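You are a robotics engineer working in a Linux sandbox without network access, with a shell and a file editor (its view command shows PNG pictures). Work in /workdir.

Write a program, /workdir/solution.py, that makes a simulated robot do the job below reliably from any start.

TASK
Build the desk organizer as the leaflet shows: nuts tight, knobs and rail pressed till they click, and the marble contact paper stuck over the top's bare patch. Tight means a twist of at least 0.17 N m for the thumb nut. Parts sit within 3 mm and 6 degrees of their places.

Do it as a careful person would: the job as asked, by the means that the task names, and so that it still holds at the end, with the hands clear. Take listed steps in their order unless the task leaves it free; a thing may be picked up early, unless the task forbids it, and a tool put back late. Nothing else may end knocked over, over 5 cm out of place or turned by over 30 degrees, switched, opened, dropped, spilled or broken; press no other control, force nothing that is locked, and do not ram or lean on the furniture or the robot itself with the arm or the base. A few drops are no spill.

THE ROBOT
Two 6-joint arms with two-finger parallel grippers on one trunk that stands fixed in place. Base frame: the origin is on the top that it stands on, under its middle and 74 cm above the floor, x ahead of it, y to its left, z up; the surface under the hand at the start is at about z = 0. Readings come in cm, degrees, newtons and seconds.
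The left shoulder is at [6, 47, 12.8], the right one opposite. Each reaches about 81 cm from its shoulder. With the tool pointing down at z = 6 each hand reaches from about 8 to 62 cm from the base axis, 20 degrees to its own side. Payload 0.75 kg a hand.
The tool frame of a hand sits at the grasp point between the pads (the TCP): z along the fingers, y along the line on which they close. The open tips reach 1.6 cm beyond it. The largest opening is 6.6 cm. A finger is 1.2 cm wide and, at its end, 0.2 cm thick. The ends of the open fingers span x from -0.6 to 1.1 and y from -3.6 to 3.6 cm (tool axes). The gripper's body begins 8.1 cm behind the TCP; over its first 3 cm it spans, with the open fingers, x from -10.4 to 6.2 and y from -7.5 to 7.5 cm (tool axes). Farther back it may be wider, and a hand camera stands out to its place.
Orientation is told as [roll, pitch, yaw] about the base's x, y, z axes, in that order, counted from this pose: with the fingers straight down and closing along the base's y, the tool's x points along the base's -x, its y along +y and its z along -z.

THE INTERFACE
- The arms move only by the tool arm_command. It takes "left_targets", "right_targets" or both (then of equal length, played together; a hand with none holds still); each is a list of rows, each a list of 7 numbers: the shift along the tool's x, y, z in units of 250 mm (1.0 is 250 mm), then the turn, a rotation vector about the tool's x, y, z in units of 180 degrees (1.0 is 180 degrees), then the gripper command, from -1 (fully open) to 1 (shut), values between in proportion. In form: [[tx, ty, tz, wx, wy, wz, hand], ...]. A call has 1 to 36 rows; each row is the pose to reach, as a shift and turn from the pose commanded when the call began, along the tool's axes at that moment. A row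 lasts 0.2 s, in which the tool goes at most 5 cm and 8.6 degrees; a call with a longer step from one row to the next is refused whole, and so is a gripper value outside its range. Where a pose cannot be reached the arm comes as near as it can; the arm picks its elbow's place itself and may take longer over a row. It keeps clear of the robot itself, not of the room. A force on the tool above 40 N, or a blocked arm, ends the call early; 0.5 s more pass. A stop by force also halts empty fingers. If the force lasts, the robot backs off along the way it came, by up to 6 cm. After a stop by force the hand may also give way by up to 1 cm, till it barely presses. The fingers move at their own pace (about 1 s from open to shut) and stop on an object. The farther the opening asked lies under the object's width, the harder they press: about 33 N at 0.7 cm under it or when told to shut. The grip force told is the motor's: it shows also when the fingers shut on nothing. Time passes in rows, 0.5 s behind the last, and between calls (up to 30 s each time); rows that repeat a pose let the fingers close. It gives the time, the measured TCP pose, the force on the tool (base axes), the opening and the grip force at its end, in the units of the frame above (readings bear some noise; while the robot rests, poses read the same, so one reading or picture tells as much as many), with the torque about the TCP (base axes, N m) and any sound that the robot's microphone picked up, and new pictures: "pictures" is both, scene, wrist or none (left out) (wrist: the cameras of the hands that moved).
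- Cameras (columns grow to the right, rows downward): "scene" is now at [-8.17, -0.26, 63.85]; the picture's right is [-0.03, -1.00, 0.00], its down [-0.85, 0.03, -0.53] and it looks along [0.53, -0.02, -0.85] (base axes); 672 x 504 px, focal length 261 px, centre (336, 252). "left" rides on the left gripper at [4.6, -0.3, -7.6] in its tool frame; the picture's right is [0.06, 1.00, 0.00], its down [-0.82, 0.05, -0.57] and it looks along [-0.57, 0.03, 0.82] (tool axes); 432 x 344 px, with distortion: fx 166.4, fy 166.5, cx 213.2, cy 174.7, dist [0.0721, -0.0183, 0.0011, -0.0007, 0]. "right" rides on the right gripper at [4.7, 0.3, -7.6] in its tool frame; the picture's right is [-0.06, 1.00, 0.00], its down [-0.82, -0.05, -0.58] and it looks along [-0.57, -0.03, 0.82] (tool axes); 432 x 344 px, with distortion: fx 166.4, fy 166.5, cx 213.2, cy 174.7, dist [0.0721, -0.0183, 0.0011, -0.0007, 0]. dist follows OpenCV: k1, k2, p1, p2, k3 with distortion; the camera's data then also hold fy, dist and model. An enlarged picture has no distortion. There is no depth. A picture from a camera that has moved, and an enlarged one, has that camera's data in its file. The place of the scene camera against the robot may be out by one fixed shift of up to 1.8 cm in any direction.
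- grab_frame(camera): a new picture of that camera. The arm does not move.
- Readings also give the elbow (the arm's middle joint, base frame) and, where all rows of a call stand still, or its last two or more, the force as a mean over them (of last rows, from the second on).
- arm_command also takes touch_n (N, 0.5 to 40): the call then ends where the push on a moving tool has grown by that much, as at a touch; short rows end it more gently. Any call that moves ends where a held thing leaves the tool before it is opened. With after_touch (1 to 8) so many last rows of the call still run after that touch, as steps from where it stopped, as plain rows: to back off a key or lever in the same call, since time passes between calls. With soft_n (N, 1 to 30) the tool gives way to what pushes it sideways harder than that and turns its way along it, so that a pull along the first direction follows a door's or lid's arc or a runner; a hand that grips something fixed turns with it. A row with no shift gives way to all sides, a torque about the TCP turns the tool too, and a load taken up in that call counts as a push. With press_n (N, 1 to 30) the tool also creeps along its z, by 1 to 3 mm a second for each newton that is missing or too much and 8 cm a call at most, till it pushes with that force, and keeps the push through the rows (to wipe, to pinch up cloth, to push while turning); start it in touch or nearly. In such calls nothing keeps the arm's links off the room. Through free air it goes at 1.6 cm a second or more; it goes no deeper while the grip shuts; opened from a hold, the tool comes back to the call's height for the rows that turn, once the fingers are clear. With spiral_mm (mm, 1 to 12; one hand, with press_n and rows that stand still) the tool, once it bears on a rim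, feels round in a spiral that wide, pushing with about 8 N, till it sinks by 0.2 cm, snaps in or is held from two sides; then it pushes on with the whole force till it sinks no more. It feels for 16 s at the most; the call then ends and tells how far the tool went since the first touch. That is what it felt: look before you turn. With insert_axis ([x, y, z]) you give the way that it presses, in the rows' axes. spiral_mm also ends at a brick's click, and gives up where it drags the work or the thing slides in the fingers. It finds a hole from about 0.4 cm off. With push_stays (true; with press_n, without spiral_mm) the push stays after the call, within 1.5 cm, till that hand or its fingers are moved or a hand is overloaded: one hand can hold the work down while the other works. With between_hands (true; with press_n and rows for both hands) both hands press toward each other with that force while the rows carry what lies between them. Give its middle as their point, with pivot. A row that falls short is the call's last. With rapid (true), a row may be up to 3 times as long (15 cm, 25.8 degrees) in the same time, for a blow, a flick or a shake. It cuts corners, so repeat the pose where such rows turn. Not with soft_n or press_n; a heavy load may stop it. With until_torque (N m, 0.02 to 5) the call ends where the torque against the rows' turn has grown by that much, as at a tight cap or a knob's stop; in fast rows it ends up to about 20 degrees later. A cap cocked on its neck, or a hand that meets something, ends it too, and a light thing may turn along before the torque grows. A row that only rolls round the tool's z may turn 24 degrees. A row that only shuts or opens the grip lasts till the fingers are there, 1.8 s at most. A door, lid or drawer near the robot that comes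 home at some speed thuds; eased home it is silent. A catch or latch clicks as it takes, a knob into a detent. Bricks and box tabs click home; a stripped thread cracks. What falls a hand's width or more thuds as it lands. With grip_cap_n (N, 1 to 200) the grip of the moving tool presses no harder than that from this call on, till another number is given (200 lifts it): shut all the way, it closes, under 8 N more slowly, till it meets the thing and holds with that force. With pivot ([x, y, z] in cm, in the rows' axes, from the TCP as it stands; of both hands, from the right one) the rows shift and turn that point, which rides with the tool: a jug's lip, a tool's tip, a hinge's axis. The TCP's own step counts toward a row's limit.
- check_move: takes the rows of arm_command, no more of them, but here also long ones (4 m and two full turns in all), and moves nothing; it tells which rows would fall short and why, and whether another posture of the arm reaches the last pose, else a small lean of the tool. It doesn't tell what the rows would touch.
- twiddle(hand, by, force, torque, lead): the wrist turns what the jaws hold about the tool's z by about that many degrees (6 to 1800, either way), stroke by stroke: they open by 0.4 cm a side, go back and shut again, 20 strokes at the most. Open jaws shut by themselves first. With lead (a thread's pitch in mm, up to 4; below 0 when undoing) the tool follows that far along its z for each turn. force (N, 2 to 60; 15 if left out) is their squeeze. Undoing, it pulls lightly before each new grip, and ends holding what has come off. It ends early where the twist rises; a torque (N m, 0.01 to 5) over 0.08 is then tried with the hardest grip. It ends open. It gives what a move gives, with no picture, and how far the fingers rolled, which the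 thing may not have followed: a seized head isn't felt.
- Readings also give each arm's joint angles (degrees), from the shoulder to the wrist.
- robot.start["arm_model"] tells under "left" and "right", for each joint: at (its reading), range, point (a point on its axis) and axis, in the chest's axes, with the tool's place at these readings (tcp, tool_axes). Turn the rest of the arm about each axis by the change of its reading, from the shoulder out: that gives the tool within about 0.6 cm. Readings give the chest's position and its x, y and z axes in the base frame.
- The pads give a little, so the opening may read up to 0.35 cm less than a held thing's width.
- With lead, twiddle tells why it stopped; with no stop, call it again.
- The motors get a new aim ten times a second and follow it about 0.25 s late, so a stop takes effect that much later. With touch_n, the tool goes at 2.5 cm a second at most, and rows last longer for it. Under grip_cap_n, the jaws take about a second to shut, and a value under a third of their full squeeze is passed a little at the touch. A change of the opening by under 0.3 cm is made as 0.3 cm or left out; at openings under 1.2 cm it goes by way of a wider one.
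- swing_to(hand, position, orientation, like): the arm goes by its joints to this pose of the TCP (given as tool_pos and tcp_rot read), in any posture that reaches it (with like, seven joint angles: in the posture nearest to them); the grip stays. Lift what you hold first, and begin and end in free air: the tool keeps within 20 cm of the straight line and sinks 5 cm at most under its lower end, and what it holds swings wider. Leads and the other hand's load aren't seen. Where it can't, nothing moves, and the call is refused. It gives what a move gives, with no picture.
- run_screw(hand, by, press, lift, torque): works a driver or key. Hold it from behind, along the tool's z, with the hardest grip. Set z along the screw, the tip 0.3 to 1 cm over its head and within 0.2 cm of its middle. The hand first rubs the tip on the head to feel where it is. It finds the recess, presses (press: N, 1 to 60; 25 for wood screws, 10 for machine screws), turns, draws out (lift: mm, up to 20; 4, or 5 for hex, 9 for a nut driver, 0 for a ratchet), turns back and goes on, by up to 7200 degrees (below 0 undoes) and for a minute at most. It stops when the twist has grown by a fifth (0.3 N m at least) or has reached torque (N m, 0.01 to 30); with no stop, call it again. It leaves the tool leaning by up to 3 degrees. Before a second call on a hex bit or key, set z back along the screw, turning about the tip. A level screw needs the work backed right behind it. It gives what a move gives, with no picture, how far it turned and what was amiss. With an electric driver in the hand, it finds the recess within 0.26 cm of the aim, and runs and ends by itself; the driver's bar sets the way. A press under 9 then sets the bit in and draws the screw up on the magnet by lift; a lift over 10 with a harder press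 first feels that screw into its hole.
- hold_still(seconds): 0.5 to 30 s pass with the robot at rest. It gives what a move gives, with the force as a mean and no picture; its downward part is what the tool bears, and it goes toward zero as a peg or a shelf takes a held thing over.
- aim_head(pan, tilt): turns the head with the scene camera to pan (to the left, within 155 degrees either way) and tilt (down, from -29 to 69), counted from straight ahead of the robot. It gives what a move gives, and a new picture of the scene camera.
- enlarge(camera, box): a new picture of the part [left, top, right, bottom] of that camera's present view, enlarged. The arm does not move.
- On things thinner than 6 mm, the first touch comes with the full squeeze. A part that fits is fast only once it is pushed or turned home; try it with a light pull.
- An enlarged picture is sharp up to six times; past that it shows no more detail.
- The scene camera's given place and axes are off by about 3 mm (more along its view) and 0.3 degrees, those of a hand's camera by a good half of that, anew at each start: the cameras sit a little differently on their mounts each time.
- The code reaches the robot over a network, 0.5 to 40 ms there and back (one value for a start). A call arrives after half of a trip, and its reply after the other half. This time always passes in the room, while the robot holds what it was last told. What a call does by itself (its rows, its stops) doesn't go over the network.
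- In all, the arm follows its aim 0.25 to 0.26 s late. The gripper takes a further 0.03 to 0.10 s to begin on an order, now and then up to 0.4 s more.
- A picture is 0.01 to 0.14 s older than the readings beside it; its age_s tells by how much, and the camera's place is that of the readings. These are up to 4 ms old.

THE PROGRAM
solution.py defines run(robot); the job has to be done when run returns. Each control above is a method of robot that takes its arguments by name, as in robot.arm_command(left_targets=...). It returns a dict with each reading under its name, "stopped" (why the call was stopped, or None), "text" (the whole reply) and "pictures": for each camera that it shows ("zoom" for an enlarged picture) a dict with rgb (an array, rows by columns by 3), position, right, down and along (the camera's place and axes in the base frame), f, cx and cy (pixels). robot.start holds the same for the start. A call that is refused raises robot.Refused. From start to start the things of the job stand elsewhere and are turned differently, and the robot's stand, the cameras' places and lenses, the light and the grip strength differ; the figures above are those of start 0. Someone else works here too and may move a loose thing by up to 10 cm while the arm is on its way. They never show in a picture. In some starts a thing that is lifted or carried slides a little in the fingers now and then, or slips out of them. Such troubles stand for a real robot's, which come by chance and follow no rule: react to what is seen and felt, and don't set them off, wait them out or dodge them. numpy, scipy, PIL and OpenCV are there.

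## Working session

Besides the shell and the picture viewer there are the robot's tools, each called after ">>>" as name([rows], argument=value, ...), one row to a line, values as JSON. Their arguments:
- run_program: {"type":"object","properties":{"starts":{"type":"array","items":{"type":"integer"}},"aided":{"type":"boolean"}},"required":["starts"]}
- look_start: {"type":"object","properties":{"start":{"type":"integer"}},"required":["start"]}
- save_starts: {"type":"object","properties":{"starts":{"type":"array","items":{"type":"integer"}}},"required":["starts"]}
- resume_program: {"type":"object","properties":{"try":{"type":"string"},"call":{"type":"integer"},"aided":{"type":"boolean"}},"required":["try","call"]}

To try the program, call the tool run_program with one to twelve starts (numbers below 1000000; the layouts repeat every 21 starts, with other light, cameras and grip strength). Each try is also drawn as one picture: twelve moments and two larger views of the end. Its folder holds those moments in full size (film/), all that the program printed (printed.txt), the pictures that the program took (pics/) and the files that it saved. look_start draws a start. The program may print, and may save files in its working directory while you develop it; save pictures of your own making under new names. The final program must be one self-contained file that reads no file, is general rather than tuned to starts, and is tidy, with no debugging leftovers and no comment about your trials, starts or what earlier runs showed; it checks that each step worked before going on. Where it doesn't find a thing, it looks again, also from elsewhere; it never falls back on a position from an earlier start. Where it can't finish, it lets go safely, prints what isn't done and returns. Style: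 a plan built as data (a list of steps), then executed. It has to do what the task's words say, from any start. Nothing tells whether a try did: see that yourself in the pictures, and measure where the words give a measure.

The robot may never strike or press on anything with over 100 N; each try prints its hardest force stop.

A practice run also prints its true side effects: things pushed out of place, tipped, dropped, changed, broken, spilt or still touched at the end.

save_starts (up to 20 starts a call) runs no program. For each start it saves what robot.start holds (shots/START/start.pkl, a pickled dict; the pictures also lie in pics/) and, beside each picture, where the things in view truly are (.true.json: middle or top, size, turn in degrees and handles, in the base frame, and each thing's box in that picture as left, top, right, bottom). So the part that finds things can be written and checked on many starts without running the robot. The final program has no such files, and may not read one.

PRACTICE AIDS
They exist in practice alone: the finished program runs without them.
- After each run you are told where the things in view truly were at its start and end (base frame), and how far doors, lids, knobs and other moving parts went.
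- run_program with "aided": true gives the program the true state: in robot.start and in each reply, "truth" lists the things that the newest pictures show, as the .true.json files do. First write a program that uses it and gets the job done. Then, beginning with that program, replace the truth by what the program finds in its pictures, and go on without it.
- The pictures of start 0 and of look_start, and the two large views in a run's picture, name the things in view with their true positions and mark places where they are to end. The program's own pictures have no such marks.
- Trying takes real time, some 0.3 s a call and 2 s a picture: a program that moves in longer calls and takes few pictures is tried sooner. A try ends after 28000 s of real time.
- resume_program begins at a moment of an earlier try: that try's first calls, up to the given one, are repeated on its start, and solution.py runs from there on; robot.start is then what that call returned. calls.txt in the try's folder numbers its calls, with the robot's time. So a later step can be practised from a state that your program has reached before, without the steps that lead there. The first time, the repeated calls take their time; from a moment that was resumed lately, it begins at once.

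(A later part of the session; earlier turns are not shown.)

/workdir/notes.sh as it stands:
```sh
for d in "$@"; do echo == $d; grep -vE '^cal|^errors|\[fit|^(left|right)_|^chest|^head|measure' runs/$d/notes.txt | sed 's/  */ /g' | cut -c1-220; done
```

```bash
cd /workdir; sh notes.sh 011_start{8,12,2,13}
```

```text
== 011_start8
 gripped paper 0.28 [ 0.05 -0.16 0.03 0.71 -0.22 -0.04]
 TRUE paper [ 30.4 -28.4 7.9] yaw -64 tilt 18 [6.0, 9.7]
0.0
 TRUE paper [ 29.6 -27.9 11.2] yaw -64 tilt 19 [7.8, 14.6]
 TRUE paper [ 30.6 -28.3 6.7] yaw -63 tilt 10 [6.0, 7.4]
 TRUE paper [ 30.6 -28.2 6.2] yaw -62 tilt 0 [6.0, 6.4]
 TRUE paper [ 30.5 -28.2 6.1] yaw -62 tilt 0 [6.0, 6.1]
empty 0.0
== 011_start12
leg short cup right 0.0 0.0 0.0 [77.57 39.8 64.43 6.56 76.16 5.78] [53.63 25.45 87.72 6.61 67.29 -4.16]
== 011_start2
leg knob right 0.0 0.04 0.63 [ 21.68 28.99 87.06 2.12 62.77 -47.92] [ 61.12 -7.61 119.91 2.09 66.55 6.11]
 gripped knob 1.61 [ 0.08 0.02 0.16 -0.11 0.18 -0.28]
 seen [-0.07 0.11 1.31 0.3 -0.89 0.1 ]
 lined [ 0.02 -0.02 -0.03 -0.27 0.42 0.29]
 seen [-0.05 -0.02 0.93 -0.31 1.77 0.23]
 lined [ 0.04 0.11 0.04 0.11 1.67 -0.28]
 feel [-0.04 0.13 0.52]
 feel [ 0.03 -0.02 0.3 ]
 felt [ 0.03 -0.02 0.3 ]
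 seen [ 0.06 -0.08 0.3 -0.38 2.79 0.74]
4 [0.07 0.02 0.13] None [0.6, -1.0, 4.1] 
8 [0.03 0.04 0.03] None [0.1, 0.3, 7.3] 
12 [-0.02 0.04 -0. ] None [-3.0, -2.8, 11.8] 
16 [-0.02 0.05 -0. ] None [-1.6, -1.4, 15.0] 
20 [-0.02 0.05 -0.01] None [-0.5, -1.6, 15.7] 
25 [-0.02 0.05 -0.02] None [0.3, -0.6, 22.5] 
30 [-0.04 0.06 -0.03] None [-1.2, -1.6, 23.8] 
 seen [ 0.15 -0.03 -0.01 -0.15 -3.01 0.77]
 TRUE drawer [ 46.3 -18.2 4.9] yaw -75 tilt 0 [0.0, 9.7]
 TRUE drawer [ 20.4 -20.9 4.8] yaw -78 tilt 0 [0.0, 9.7]
 TRUE knob [48.4 10.5 1.3] yaw -152 tilt 0 [0.0, 2.6]
 TRUE knob [ 20.4 -20.9 10.3] yaw -47 tilt 0 [9.0, 11.6]
== 011_start13
leg upright left 1.25 0.05 0.23 [ 43.15 3.57 119.68 -0.82 55.38 -55.97] [ 61.84 12.73 106.46 -0.83 59.44 -119.4 ]
 gripped upright 0.67 [ 0.05 -0.01 0.07 -0.06 0.07 -0.29]
 seen [-0.09 0.16 1.56 1.04 0.16 -0.03]
 lined [ 0.05 -0.02 0.04 0.35 0.04 -0.09]
 down [ 0.42 -0.37 0.4 ]
 down [ 0.27 -0.12 0.38]
 down [ 0.28 -0.16 0.48]
 seen [ 0.28 -0.12 0.54 -0.71 -0.11 0.17]
leg upright left 0.0 0.11 0.06 [ 16.06 -6.18 131.48 -0.81 53.32 -83.08] [63.14 27.44 83.19 -0.83 68.01 61.88]
 gripped upright 0.67 [-0.04 0.06 -0.22 -0.68 0.03 -0.03]
 seen [-0.05 -0.07 1.47 -1.22 -0.4 -0.32]
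 lined [ 0.06 0.04 0.03 0.34 0.13 -0.12]
 down [-0.45 0.22 0.29]
 down [ 0.01 -0.21 0.18]
 down [-0.06 -0.22 -0.07]
 seen [-0.08 -0.09 0.07 -0.28 -0.23 -0.18]
leg upright left 1.25 0.08 0.2 [ 29.89 5.29 117.4 -0.81 55.94 -69.24] [ 70.05 39.89 61.39 -0.83 77.36 -111.22]
 gripped upright 0.7 [-0.13 -0.01 0.1 0.04 0.01 0.47]
 seen [-0.16 0.06 1.72 1.43 -0.15 0.1 ]
 lined [-0.04 0.13 0.11 -0.07 0.35 -0.13]
 down [ 0.46 -0.26 0.49]
 down [-0.07 0.13 0.37]
 down [0.08 0.1 0.34]
 seen [ 0.09 0.09 0.44 0.49 -0.91 0.5 ]
leg back left 0.4 1.18 0.02 [ 29.35 12.94 105.94 -0.81 59.75 -69.78] [ 60.44 39.96 60.61 -0.82 78.07 -30.73]
 gripped back 0.29 [-0. 0.09 -0.02 0.06 -0.03 0.11]
 seen [-0.34 0.23 1.9 -0.21 -0.34 -0.12]
 lined [ 0.04 -0. -0.24 0.72 -0.27 -0.22]
 down [ 0.44 0.05 -0.07]
 down [-0.03 0. -0.09]
 down [-0.05 -0. -0.05]
 seen [-0.15 0. 0.06 -0.34 0.48 -0. ]
 TRUE upright [-3.4 -0.4 3.8] yaw 90 tilt 0 [1.0, 6.6]
 TRUE upright [-11.7 -0.3 4.3] yaw -73 tilt 25 [1.6, 7.0]
 TRUE upright [ 4.6 -0.4 3.8] yaw -90 tilt 0 [1.0, 6.6]
 TRUE back [-3.4 4.9 3.8] yaw 0 tilt 0 [1.0, 6.6]
leg top left 0.44 0.23 1.73 [ 7.53 13.67 98.17 31. 70.16 -102.82] [ 36.07 54.68 63.01 71.2 106.2 -36.9 ]
 gripped top 0.74 [ 0. -0.03 0.04 0.38 0.3 -0.14]
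 seen [ 0.16 0.11 1.61 0.24 0.26 -0.15]
 lined [-0.04 0.03 -0.1 -0.05 -0.26 -0.1 ]
 seen [-0.06 0.23 0.9 0.02 -0.38 -0.05]
 seen [ 0.02 0.08 0.29 -0.12 -0.06 0.39]
 TRUE back [-3.4 5.4 3.8] yaw 0 tilt 10 [1.0, 6.6]
 TRUE top [-3.5 0. 7. ] yaw 0 tilt 0 [6.6, 7.4]
leg nut right 0.0 0.78 0.75 [ 34.69 -16.24 150.68 3.69 44.52 -43.13] [61.37 24.16 80.99 3.63 73.78 4.73]
 gripped nut 2.37 [-0.02 -0.02 0.17 0.05 0.2 -0.12]
 seen [-0.23 0.15 1.84 -0. 1.79 0.17]
 lined [ 0. -0.02 -0.02 -0.35 -0.01 0.06]
 seen [ 0.06 -0.03 1.27 -0.2 0.6 0.23]
 lined [-0. 0.03 -0. -0.02 0.07 0. ]
 feel [-0.04 -0.05 0.71]
 feel [-0.12 0.04 0.57]
 felt [-0.12 0.04 0.57]
 TRUE nut [19.4 -0.6 1.1] yaw -72 tilt 0 [0.0, 2.1]
 TRUE nut [ 6.8 -0.1 9. ] yaw 89 tilt 0 [8.0, 10.1]
roll -0.54 None [-0.14, -0.08, 0.11] 15.9 [27.48 -5.34 10.05] 
roll 149.42 None [-0.06, -0.06, 0.11] 16.5 [27.51 -5.45 10.05] 
 TRUE base [28. 1.6 4.2] yaw -90 tilt 0 [0.0, 8.4]
 TRUE nut [ 27.4 -17.7 1.1] yaw -162 tilt 0 [0.0, 2.1]
 TRUE nut [27.9 -5.2 8.9] yaw 61 tilt 0 [7.9, 10.0]
roll -0.53 None [-0.22, -0.06, 0.11] 12.5 [27.46 -5.39 10.14] 
roll 149.45 None [-0.15, -0.05, 0.15] 13.1 [27.41 -5.43 10.16] 
 TRUE base [27.9 1.6 4.2] yaw -91 tilt 0 [0.0, 8.4]
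 TRUE nut [ 27.4 -17.7 1.1] yaw -162 tilt 0 [0.0, 2.1]
 TRUE nut [27.8 -5.2 8.9] yaw 122 tilt 0 [7.8, 9.9]
roll -0.3 None [-0.23, -0.1, 0.14] 12.8 [27.42 -5.43 10.23] 
roll 149.76 None [-0.2, 0.1, 0.09] 16.2 [27.37 -5.38 10.22] 
 TRUE base [27.9 1.6 4.2] yaw -91 tilt 0 [0.0, 8.4]
 TRUE nut [ 27.4 -17.7 1.1] yaw -162 tilt 0 [0.0, 2.1]
 TRUE nut [27.8 -5.2 8.8] yaw -179 tilt 0 [7.7, 9.8]
roll -0.32 None [-0.23, -0.06, 0.1] 12.1 [27.37 -5.42 10.31] 
roll 149.84 None [-0.09, 0.05, 0.07] 16.3 [27.33 -5.26 10.33] 
 TRUE base [27.9 1.6 4.2] yaw -91 tilt 0 [0.0, 8.4]
 TRUE nut [ 27.4 -17.7 1.1] yaw -162 tilt 0 [0.0, 2.1]
 TRUE nut [27.8 -5.2 8.7] yaw -119 tilt 0 [7.6, 9.7]
roll -0.64 None [-0.28, -0.02, 0.14] 12.6 [27.28 -5.42 10.34] 
roll 149.45 None [-0.11, 0.01, 0.1] 16.8 [27.3 -5.17 10.36] 
 TRUE base [27.9 1.7 4.2] yaw -91 tilt 0 [0.0, 8.4]
 TRUE nut [ 27.4 -17.7 1.1] yaw -162 tilt 0 [0.0, 2.1]
 TRUE nut [27.7 -5.1 8.6] yaw -59 tilt 0 [7.6, 9.7]
roll 0.02 None [0.01, -0.13, 0.11] 12.6 [27.29 -5.4 10.38] 
roll 150.06 None [-0.08, 0.04, 0.09] 12.3 [27.32 -5.26 10.39] 
 TRUE base [27.9 1.7 4.2] yaw -91 tilt 0 [0.0, 8.4]
 TRUE nut [ 27.4 -17.7 1.1] yaw -162 tilt 0 [0.0, 2.1]
 TRUE nut [27.8 -5.1 8.5] yaw -1 tilt 0 [7.5, 9.6]
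roll -0.75 None [-0.01, -0.19, 0.13] 16.1 [27.31 -5.37 10.45] 
roll 149.34 None [0.06, -0.17, 0.13] 16.3 [27.32 -5.33 10.45] 
 TRUE base [27.9 1.7 4.2] yaw -91 tilt 0 [0.0, 8.4]
 TRUE nut [ 27.4 -17.7 1.1] yaw -162 tilt 0 [0.0, 2.1]
 TRUE nut [27.8 -5.1 8.4] yaw 59 tilt 0 [7.4, 9.5]
roll -0.73 None [-0.11, -0.03, 0.12] 15.9 [27.3 -5.41 10.43] 
roll 149.39 None [-0.1, -0.01, 0.1] 16.2 [27.29 -5.19 10.47] 
 TRUE base [27.9 1.7 4.2] yaw -91 tilt 0 [0.0, 8.4]
 TRUE nut [ 27.4 -17.7 1.1] yaw -162 tilt 0 [0.0, 2.1]
 TRUE nut [27.7 -5.1 8.4] yaw 124 tilt 0 [7.3, 9.4]
roll 151.59 None [-0.15, 0.02, 0.16] 
roll 153.56 None [-0.14, 0.0, 0.11] 
roll 155.52 None [-0.19, 0.03, 0.13] 
roll 157.7 None [0.18, -0.07, 0.11] 
roll 159.81 None [-0.14, 0.01, 0.16] 
 TRUE base [27.9 1.7 4.2] yaw -91 tilt 0 [0.0, 8.4]
 TRUE nut [ 27.4 -17.7 1.1] yaw -162 tilt 0 [0.0, 2.1]
 TRUE nut [27.7 -5.1 8.4] yaw 113 tilt 0 [7.3, 9.4]
 TRUE back [-3.29 5.34 3.8 ] yaw 0 tilt 10 [1.0, 6.6]
 TRUE top [-3.3 0.04 7.7 ] yaw 0 tilt 5 [6.4, 9.0]
 TRUE nut [19.41 -0.16 1.1 ] yaw -71 tilt 0 [0.0, 2.1]
 TRUE nut [ 6.8 -0.08 8.4 ] yaw -156 tilt 0 [7.3, 9.4]
```

```bash
cd /workdir && ls && wc -l src/*.py dev/*.py && cat src/a_geom.py src/b_vision.py
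```

```text
cache
dev
m.png
m1.png
m2.png
mont.py
notes.sh
pics
runs
shots
solution.py
src
start0
survey.py
  176 src/a_geom.py
  261 src/b_vision.py
  121 src/c_parts.py
  249 src/d_arm.py
  315 src/e_shop.py
   97 src/f_plan.py
  181 src/g_skills.py
   98 dev/boot.py
   37 dev/cal1.py
   29 dev/cal2.py
   29 dev/cal2b.py
   29 dev/cal3.py
   21 dev/col.py
   36 dev/dims.py
   28 dev/dims2.py
   16 dev/fing.py
   29 dev/fing2.py
   16 dev/h.py
   16 dev/k.py
   24 dev/rep.py
   10 dev/st.py
   20 dev/t.py
   22 dev/util.py
    5 dev/v1.py
 1865 total
import itertools
from dataclasses import dataclass, field

import cv2
import numpy as np
from scipy.spatial.transform import Rotation

cv2.setNumThreads(1)

# ----------------------------------------------------------------------------
# Geometry. Lengths are in cm, angles in degrees, poses are 4 x 4 matrices.
# ----------------------------------------------------------------------------

EX, EY, EZ = np.eye(3)
TOOL_DOWN = np.diag([-1.0, 1.0, -1.0, 1.0])
norm = np.linalg.norm


def unit(v):
    v = np.asarray(v, float)
    return v / np.maximum(norm(v, axis=-1, keepdims=True), 1e-12)


def wrap(angle, period=360.0):
    return (angle + period / 2) % period - period / 2


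def rotation(rotvec):
    return cv2.Rodrigues(np.radians(np.asarray(rotvec, float)))[0]


def rotvec_of(matrix):
    skew = np.array([matrix[2, 1] - matrix[1, 2], matrix[0, 2] - matrix[2, 0], matrix[1, 0] - matrix[0, 1]]) / 2
    cosine = (matrix[0, 0] + matrix[1, 1] + matrix[2, 2] - 1) / 2
    if cosine < -0.9:
        return Rotation.from_matrix(matrix[:3, :3]).as_rotvec(degrees=True)
    sine = max(norm(skew), 1e-12)
    return skew * np.degrees(np.arctan2(sine, cosine)) / sine


def pose(position=(0, 0, 0), axes=None):
    out = np.eye(4)
    out[:3, 3] = position
    if axes is not None:
        out[:3, :3] = axes[:3, :3]
    return out


def shift(x=0.0, y=0.0, z=0.0):
    return pose((x, y, z))


def turn(axis, angle):
    return pose(axes=rotation(np.asarray(axis, float) * angle))


def turn_about(point, axis, angle):
    return pose(point) @ turn(axis, angle) @ pose(-np.asarray(point, float))


def flat_pose(x, y, yaw, z=0.0):
    return shift(x, y, z) @ turn(EZ, yaw)


def frame(position, z_axis, y_axis):
    """The pose with this z axis and its y axis as near as can be to y_axis."""
    z = unit(z_axis)
    x = unit(np.cross(y_axis, z))
    return pose(position, np.column_stack([x, np.cross(z, x), z]))


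def inv(T):
    return pose(-T[:3, :3].T @ T[:3, 3], T[:3, :3].T)


def apply(T, points):
    return np.asarray(points, float) @ T[:3, :3].T + T[:3, 3]


def yaw_of(T):
    return float(np.degrees(np.arctan2(T[1, 0], T[0, 0])))


def angle_between(a, b):
    return float(np.degrees(np.arccos(np.clip(unit(a) @ unit(b), -1, 1))))


def twist(six):
    """The pose of a shift and a rotation vector."""
    return pose(six[:3], rotation(six[3:]))


def twist_of(T):
    return np.concatenate([T[:3, 3], rotvec_of(T)])


def gap(A, B):
    """Distance and angle between two poses."""
    six = twist_of(inv(A) @ B)
    return float(norm(six[:3])), float(norm(six[3:]))


def blend(A, B, share):
    return A @ twist(share * twist_of(inv(A) @ B))


def lifted(T, height):
    return shift(z=height) @ T


class Kinematics:
    """Forward and inverse kinematics of one arm, sized from the robot's own arm model."""

    JOINTS = [0, 1, 3, 4, 5, 6]

    def __init__(self, model, chest):
        points = np.array(model["point"], float)[self.JOINTS] + chest
        at = np.array(model["at"], float)[self.JOINTS]
        upper = points[2] - points[1]
        self.limits = np.array(model["range"], float)[self.JOINTS]
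        self.sense = float(np.sign(model["axis"][0][2]))
        self.shoulder = points[1]
        self.upper = norm(upper)
        self.crank = np.degrees(np.arctan2(upper @ turn(EZ, self.sense * at[0])[:3, 0], upper[2])) - at[1]
        self.fore = norm(points[4] - points[2])
        self.hand = norm(np.array(model["tcp"]) + chest - points[4])

    def chain(self, q):
        """The tool's pose, and a point on each joint's axis and its direction."""
        waist = rotation(EZ * self.sense * q[0])
        fore = waist @ rotation(EY * (q[1] + q[2]))
        wrist = fore @ rotation(EZ * self.sense * q[3]) @ rotation(EY * q[4])
        elbow = self.shoulder + self.upper * (waist @ rotation(EY * (q[1] + self.crank)))[:, 2]
        centre = elbow + self.fore * fore[:, 2]
        tool = pose(centre + self.hand * wrist[:, 2], wrist @ rotation(EZ * self.sense * q[5]))
        points = [self.shoulder, self.shoulder, elbow, centre, centre, centre]
        axes = [self.sense * EZ, waist[:, 1], waist[:, 1],
                self.sense * fore[:, 2], wrist[:, 1], self.sense * wrist[:, 2]]
        return tool, np.array(points), np.array(axes)

    def forward(self, q):
        return self.chain(q)[0]

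    def jacobian(self, q):
        """Shift and turn of the tool, in base axes, for a degree at each joint."""
        tool, points, axes = self.chain(q)
        return np.vstack([np.radians(np.cross(axes, tool[:3, 3] - points)).T, axes.T])

    def postures(self, T, margin=0.0):
        """All sets of joint angles that reach a pose, at least margin inside their ranges."""
        reach = T[:3, 3] - self.hand * T[:3, 2] - self.shoulder
        bend = (reach @ reach - self.upper ** 2 - self.fore ** 2) / (2 * self.upper * self.fore)
        if abs(bend) >= 1:
            return []
        bend = np.arccos(bend)
        heading = np.degrees(np.arctan2(reach[1], reach[0]))
        lean = np.degrees(np.arctan2(np.hypot(reach[0], reach[1]), reach[2])
                          - np.arctan2(self.fore * np.sin(bend), self.upper + self.fore * np.cos(bend)))
        bend = np.degrees(bend)
        W = (rotation(EZ * heading) @ rotation(EY * (lean + bend))).T @ T[:3, :3]
        roll, pitch, spin = np.degrees([np.arctan2(W[1, 2], W[0, 2]), np.arccos(np.clip(W[2, 2], -1, 1)),
                                        np.arctan2(W[2, 1], -W[2, 0])])
        found = []
        for flip in (0.0, 180.0):
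            q = np.array([self.sense * heading, lean - self.crank, bend + self.crank,
                          self.sense * wrap(roll + flip), -pitch if flip else pitch, self.sense * wrap(spin + flip)])
            if self.slack(q) >= margin:
                found.append(q)
        return found

    def nearest(self, T, q, margin=-30.0):
        """The joint angles for a pose that lie nearest to q, or None."""
        return min(self.postures(T, margin), key=lambda p: norm(p - q), default=None)

    def slack(self, q):
        return float(np.minimum(q - self.limits[:, 0], self.limits[:, 1] - q).min())
from a_geom import *


# ----------------------------------------------------------------------------
# Seeing: pictures with their cameras, shapes made of edges, and the fit of one to the other.
# ----------------------------------------------------------------------------

def camera_pose(picture):
    axes = np.column_stack([picture["right"], picture["down"], picture["along"]])
    return pose(picture["position"], Rotation.from_matrix(axes).as_matrix())


class View:
    """A picture without distortion, and the pose of its camera as well as it is known."""

    def __init__(self, picture, camera, white=(1.0, 1.0, 1.0)):
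        self.pose = camera
        self.f = float(picture["f"])
        self.centre = np.array([picture["cx"], picture["cy"]]) - 0.5
        self.rgb = picture["rgb"]
        if "dist" in picture:
            lens = np.array([[self.f, 0, self.centre[0]], [0, self.f, self.centre[1]], [0, 0, 1]])
            self.rgb = cv2.undistort(self.rgb, lens, np.asarray(picture["dist"], float))
        self.size = np.array(self.rgb.shape[1::-1])
        self.white = np.float32(white)
        self.masked = None
        self._log = None

    @property
    def log(self):
        """Logarithm of the white-balanced picture."""
        if self._log is None:
            self._log = np.log(cv2.GaussianBlur(self.rgb.astype(np.float32), (0, 0), 0.7) / self.white + 8)
        return self._log

    def pixels(self, seen):
        """Pixels of points that are given in the camera's frame."""
        return self.centre + self.f * seen[..., :2] / np.maximum(seen[..., 2:], 0.2)

    def project(self, points):
        return self.pixels(apply(inv(self.pose), points))

    def rays(self, pixels):
        flat = (np.asarray(pixels, float) - self.centre) / self.f
        return np.concatenate([flat, np.ones_like(flat[..., :1])], axis=-1) @ self.pose[:3, :3].T

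    def on_level(self, pixels, height):
        rays = self.rays(pixels)
        return self.pose[:3, 3] + rays * (height - self.pose[2, 3]) / np.minimum(rays[..., 2:], -1e-3)

    def holds(self, pixels, border=0):
        return np.all((pixels >= border) & (pixels <= self.size - 1 - border), axis=-1)


def sample(image, pixels):
    pixels = np.asarray(pixels, np.float32)
    grid = pixels.reshape(len(pixels), -1, 2)
    values = cv2.remap(image, grid, None, cv2.INTER_LINEAR, borderMode=cv2.BORDER_REPLICATE)
    return values.reshape(pixels.shape[:-1] + image.shape[2:])


def behind_boxes(points, eye, boxes):
    """Which points are hidden from the eye by any of the boxes (pose, half sizes)."""
    hidden = np.zeros(len(points), bool)
    for place, half in boxes:
        back = inv(place)
        start = apply(back, eye)
        way = apply(back, points) - start
        way[np.abs(way) < 1e-9] = 1e-9
        a, b = (-half - start) / way, (half - start) / way
        enter, leave = np.minimum(a, b).max(axis=1), np.maximum(a, b).min(axis=1)
        hidden |= (enter < leave) & (leave > 0) & (enter < 1)
    return hidden


class Shape:
    """The edges by which a part is recognised, and the boxes by which it hides others."""

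    def __init__(self, spacing=0.4):
        self.spacing = spacing
        self.rows = np.zeros((0, 4, 3))
        self.rods = []
        self.boxes = []

    def add(self, points, tangents, face_a, face_b):
        self.rows = np.concatenate([self.rows, np.stack(np.broadcast_arrays(points, tangents, face_a, face_b), 1)])
        return self

    def steps(self, length):
        count = max(2, int(round(length / self.spacing)))
        return ((np.arange(count) + 0.5) / count)[:, None]

    def line(self, a, b, face_a, face_b):
        a, b = np.array(a, float), np.array(b, float)
        return self.add(a + self.steps(norm(b - a)) * (b - a), unit(b - a), face_a, face_b)

    def rectangle(self, place, width, height):
        """An outline that lies in a face, which looks along the z axis of place."""
        corners = apply(place, np.array([[-1, -1, 0], [1, -1, 0], [1, 1, 0], [-1, 1, 0]]) * [width / 2, height / 2, 0])
        for k in range(4):
            self.line(corners[k - 1], corners[k], place[:3, 2], place[:3, 2])
        return self

    def circle(self, place, radius, rim=False):
        """A circle in a face; a rim is also seen from the side."""
        angles = 2 * np.pi * self.steps(max(2 * np.pi * radius, 16 * self.spacing))
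        out = np.cos(angles) * place[:3, 0] + np.sin(angles) * place[:3, 1]
        return self.add(place[:3, 3] + radius * out, np.cross(place[:3, 2], out), place[:3, 2],
                        out if rim else place[:3, 2])

    def rod(self, a, b, radius, end_radius=None):
        self.rods.append((np.array(a, float), np.array(b, float), radius, end_radius or radius))
        return self

    def solid(self, centre, size):
        self.boxes.append((pose(centre), np.array(size, float) / 2))
        return self

    def box(self, centre, size):
        half = np.diag(size) / 2
        for k, s, t in itertools.product(range(3), (-1, 1), (-1, 1)):
            middle = centre + s * half[k - 1] + t * half[k - 2]
            self.line(middle - half[k], middle + half[k], s * unit(half[k - 1]), t * unit(half[k - 2]))
        return self.solid(centre, size)

    def blocks(self, place, margin=0.1):
        return [(place @ box, half + margin) for box, half in self.boxes]

    def outline(self, eye):
        """Points and tangents of the edges in sight, and the way out where an edge bounds the part."""
        points, tangents, face_a, face_b = self.rows.transpose(1, 0, 2)
        sight = unit(eye - points)
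        a, b = (sight * face_a).sum(1), (sight * face_b).sum(1)
        keep = (np.maximum(a, b) > 0.02) & ((np.minimum(a, b) <= 0) | (np.minimum(a, b) > 0.08))
        outward = (face_a + face_b) * (np.minimum(a, b) <= 0)[:, None]
        parts = [(points[keep], tangents[keep], outward[keep])]
        for start, end, radius, end_radius in self.rods:
            axis, share = unit(end - start), self.steps(norm(end - start))
            across = eye - start - axis * (axis @ (eye - start))
            level = radius + (end_radius - radius) * (axis @ (eye - start)) / norm(end - start)
            near = level / max(norm(across), 1e-6)
            for side in (-1, 1) if abs(near) < 0.9 else ():
                out = near * unit(across) + side * np.sqrt(1 - near ** 2) * np.cross(axis, unit(across))
                first, last = start + radius * out, end + end_radius * out
                parts.append(np.broadcast_arrays(first + share * (last - first), unit(last - first), out))
        points, tangents, outward = (np.concatenate(column) for column in zip(*parts))
        keep = ~behind_boxes(points, eye, self.blocks(np.eye(4), -0.02))
        return points[keep], tangents[keep], outward[keep]


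@dataclass
class Sighting:
    """One shape in one view. place and camera give their poses from the numbers being fitted."""
    view: View
    shape: Shape
    place: object
    camera: object = None
    blocks: list = field(default_factory=list)
    colour: object = None
    own: list = None
    count: int = 0
    support: float = 0.0

    def relative(self, x):
        return inv(self.camera(x) if self.camera else self.view.pose) @ self.place(x)

    def search(self, x, reach):
        """Looks for edges across the outline, up to reach cm to either side of it."""
        view, T = self.view, self.relative(x)
        eye = inv(T)[:3, 3]
        points, tangents, outward = self.shape.outline(eye)
        seen = apply(T, points)
        pixels = view.pixels(seen)
        along = view.pixels(apply(T, points + 0.01 * tangents)) - pixels
        keep = view.holds(pixels, 4) & (seen[:, 2] > 1) & (norm(along, axis=1) > 0.002 * view.f / seen[:, 2])
        keep &= ~behind_boxes(apply(self.place(x), points), apply(self.place(x), eye), self.blocks)
        if view.masked is not None and keep.any():
            keep &= sample(view.masked, pixels) == 0
        self.points, self.origins, self.count = points[keep], pixels[keep], int(keep.sum())
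        if not self.count:
            return
        self.scale = view.f / np.median(seen[keep, 2])
        self.reach = reach = int(np.clip(reach * self.scale + 0.5, 3, 60))
        along = unit(along[keep])
        self.normals = along[:, ::-1] * [1, -1]
        side = np.sign(((view.pixels(apply(T, self.points + 0.01 * outward[keep])) - self.origins)
                        * self.normals).sum(1).round(7))
        self.normals[side < 0] *= -1
        offsets = np.arange(-reach - 3, reach + 3.1, 0.5 if reach < 8 else 1.0)
        lines = self.origins[:, None] + offsets[:, None] * self.normals[:, None]
        profile = np.mean([sample(view.log, lines + k * along[:, None]) for k in (-1.5, 0, 1.5)], axis=0)
        slope = np.gradient(profile, offsets, axis=1)
        grey = slope.mean(axis=2, keepdims=True)
        steep = np.sqrt(grey[..., 0] ** 2 + 3 * ((slope - grey) ** 2).sum(axis=2))
        before, after = np.roll(steep, 1, axis=1), np.roll(steep, -1, axis=1)
        strength = np.tanh(steep / 0.06) * (steep > 0.012) * (steep >= before) * (steep > after)
        strength *= (np.abs(offsets) <= reach) * (0.4 + 0.6 * steep / (steep.max(axis=1, keepdims=True) + 1e-9))
        if self.colour:
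            match, step = self.colour(profile), int(2.5 / (offsets[1] - offsets[0]))
            inner, outer = np.roll(match, step, axis=1), np.roll(match, -step, axis=1)
            strength *= np.where(side[:, None] == 0, np.maximum(inner, outer), inner * (1 - 0.5 * outer))
        best = np.argsort(-strength, axis=1)[:, :6]
        peak = offsets + (offsets[1] - offsets[0]) * (before - after) / np.minimum(2 * (before + after - 2 * steep), -1e-9)
        self.offsets = np.clip(np.take_along_axis(peak, best, 1), -reach - 1, reach + 1)
        self.strength = np.take_along_axis(strength, best, 1)

    def linearised(self, x):
        """How far the outline has moved across itself since the search, and how each number moves it."""
        def across(numbers):
            return ((self.view.pixels(apply(self.relative(numbers), self.points)) - self.origins) * self.normals).sum(1)

        now, jacobian = across(x), np.zeros((self.count, len(x)))
        for k in self.own or range(len(x)):
            jacobian[:, k] = (across(x + 1e-3 * (np.arange(len(x)) == k)) - now) / 1e-3
        return now, jacobian

    def equations(self, x, share):
        """Normal equations that draw the outline to the edges found within this share of the reach."""
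        if not self.count:
            self.support = 0.0
            return 0.0, 0.0
        now, jacobian = self.linearised(x)
        blur = max(share * self.reach, 0.8)
        misses = self.offsets - now[:, None]
        odds = self.strength * np.exp(-0.5 * (misses / blur) ** 2)
        self.miss = (odds ** 2 * misses).sum(1) / ((odds ** 2).sum(1) + 1e-30)
        self.trust = odds.max(1) / (odds.max(1) + 0.08)
        self.support = float(np.mean(self.trust > 0.4))
        weighted = jacobian * (self.trust / (4 * blur ** 2))[:, None]
        return weighted.T @ jacobian, weighted.T @ self.miss


def fit(sightings, spread, reaches, start=None):
    """The numbers, expected within spread of zero, at which the shapes lie on their edges; and how well they are known."""
    prior = np.diag(1 / np.square(np.asarray(spread, float)))
    x = np.zeros(len(prior)) if start is None else np.array(start, float)
    for reach in reaches:
        for sighting in sightings:
            sighting.search(x, reach)
        for share in (0.55, 0.37, 0.25):
            equations = [sighting.equations(x, share) for sighting in sightings]
            information = sum(e[0] for e in equations) + 0 * prior
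            x = x + np.linalg.solve(information + prior, sum(e[1] for e in equations) - prior @ x)
    return x, information


def scan(sightings, x, spans, reach):
    """Tries all values of some numbers (index: span) that move the outline by up to reach cm, and keeps the best."""
    grid = np.array(list(itertools.product(np.linspace(-1, 1, 15), repeat=len(spans))), np.float32)
    steps, score = grid * np.float32(list(spans.values())), 0 * grid[:, 0]
    for sighting in sightings:
        sighting.search(x, 1.3 * reach)
        if sighting.count:
            skip = 1 + sighting.count // 70
            moved = steps @ np.float32(sighting.linearised(x)[1][::skip, list(spans)]).T
            misses = np.float32(sighting.offsets[::skip].T[:, None]) - moved
            width = np.float32(max(1.5, 0.15 * reach * sighting.scale))
            score += skip * (np.float32(sighting.strength[::skip].T[:, None]) / (1 + (misses / width) ** 2)).max(0).sum(1)
    x = x.copy()
    x[list(spans)] += steps[np.argmax((score + 1) * (1 - 0.03 * (grid ** 2).sum(1)))]
    return x
```

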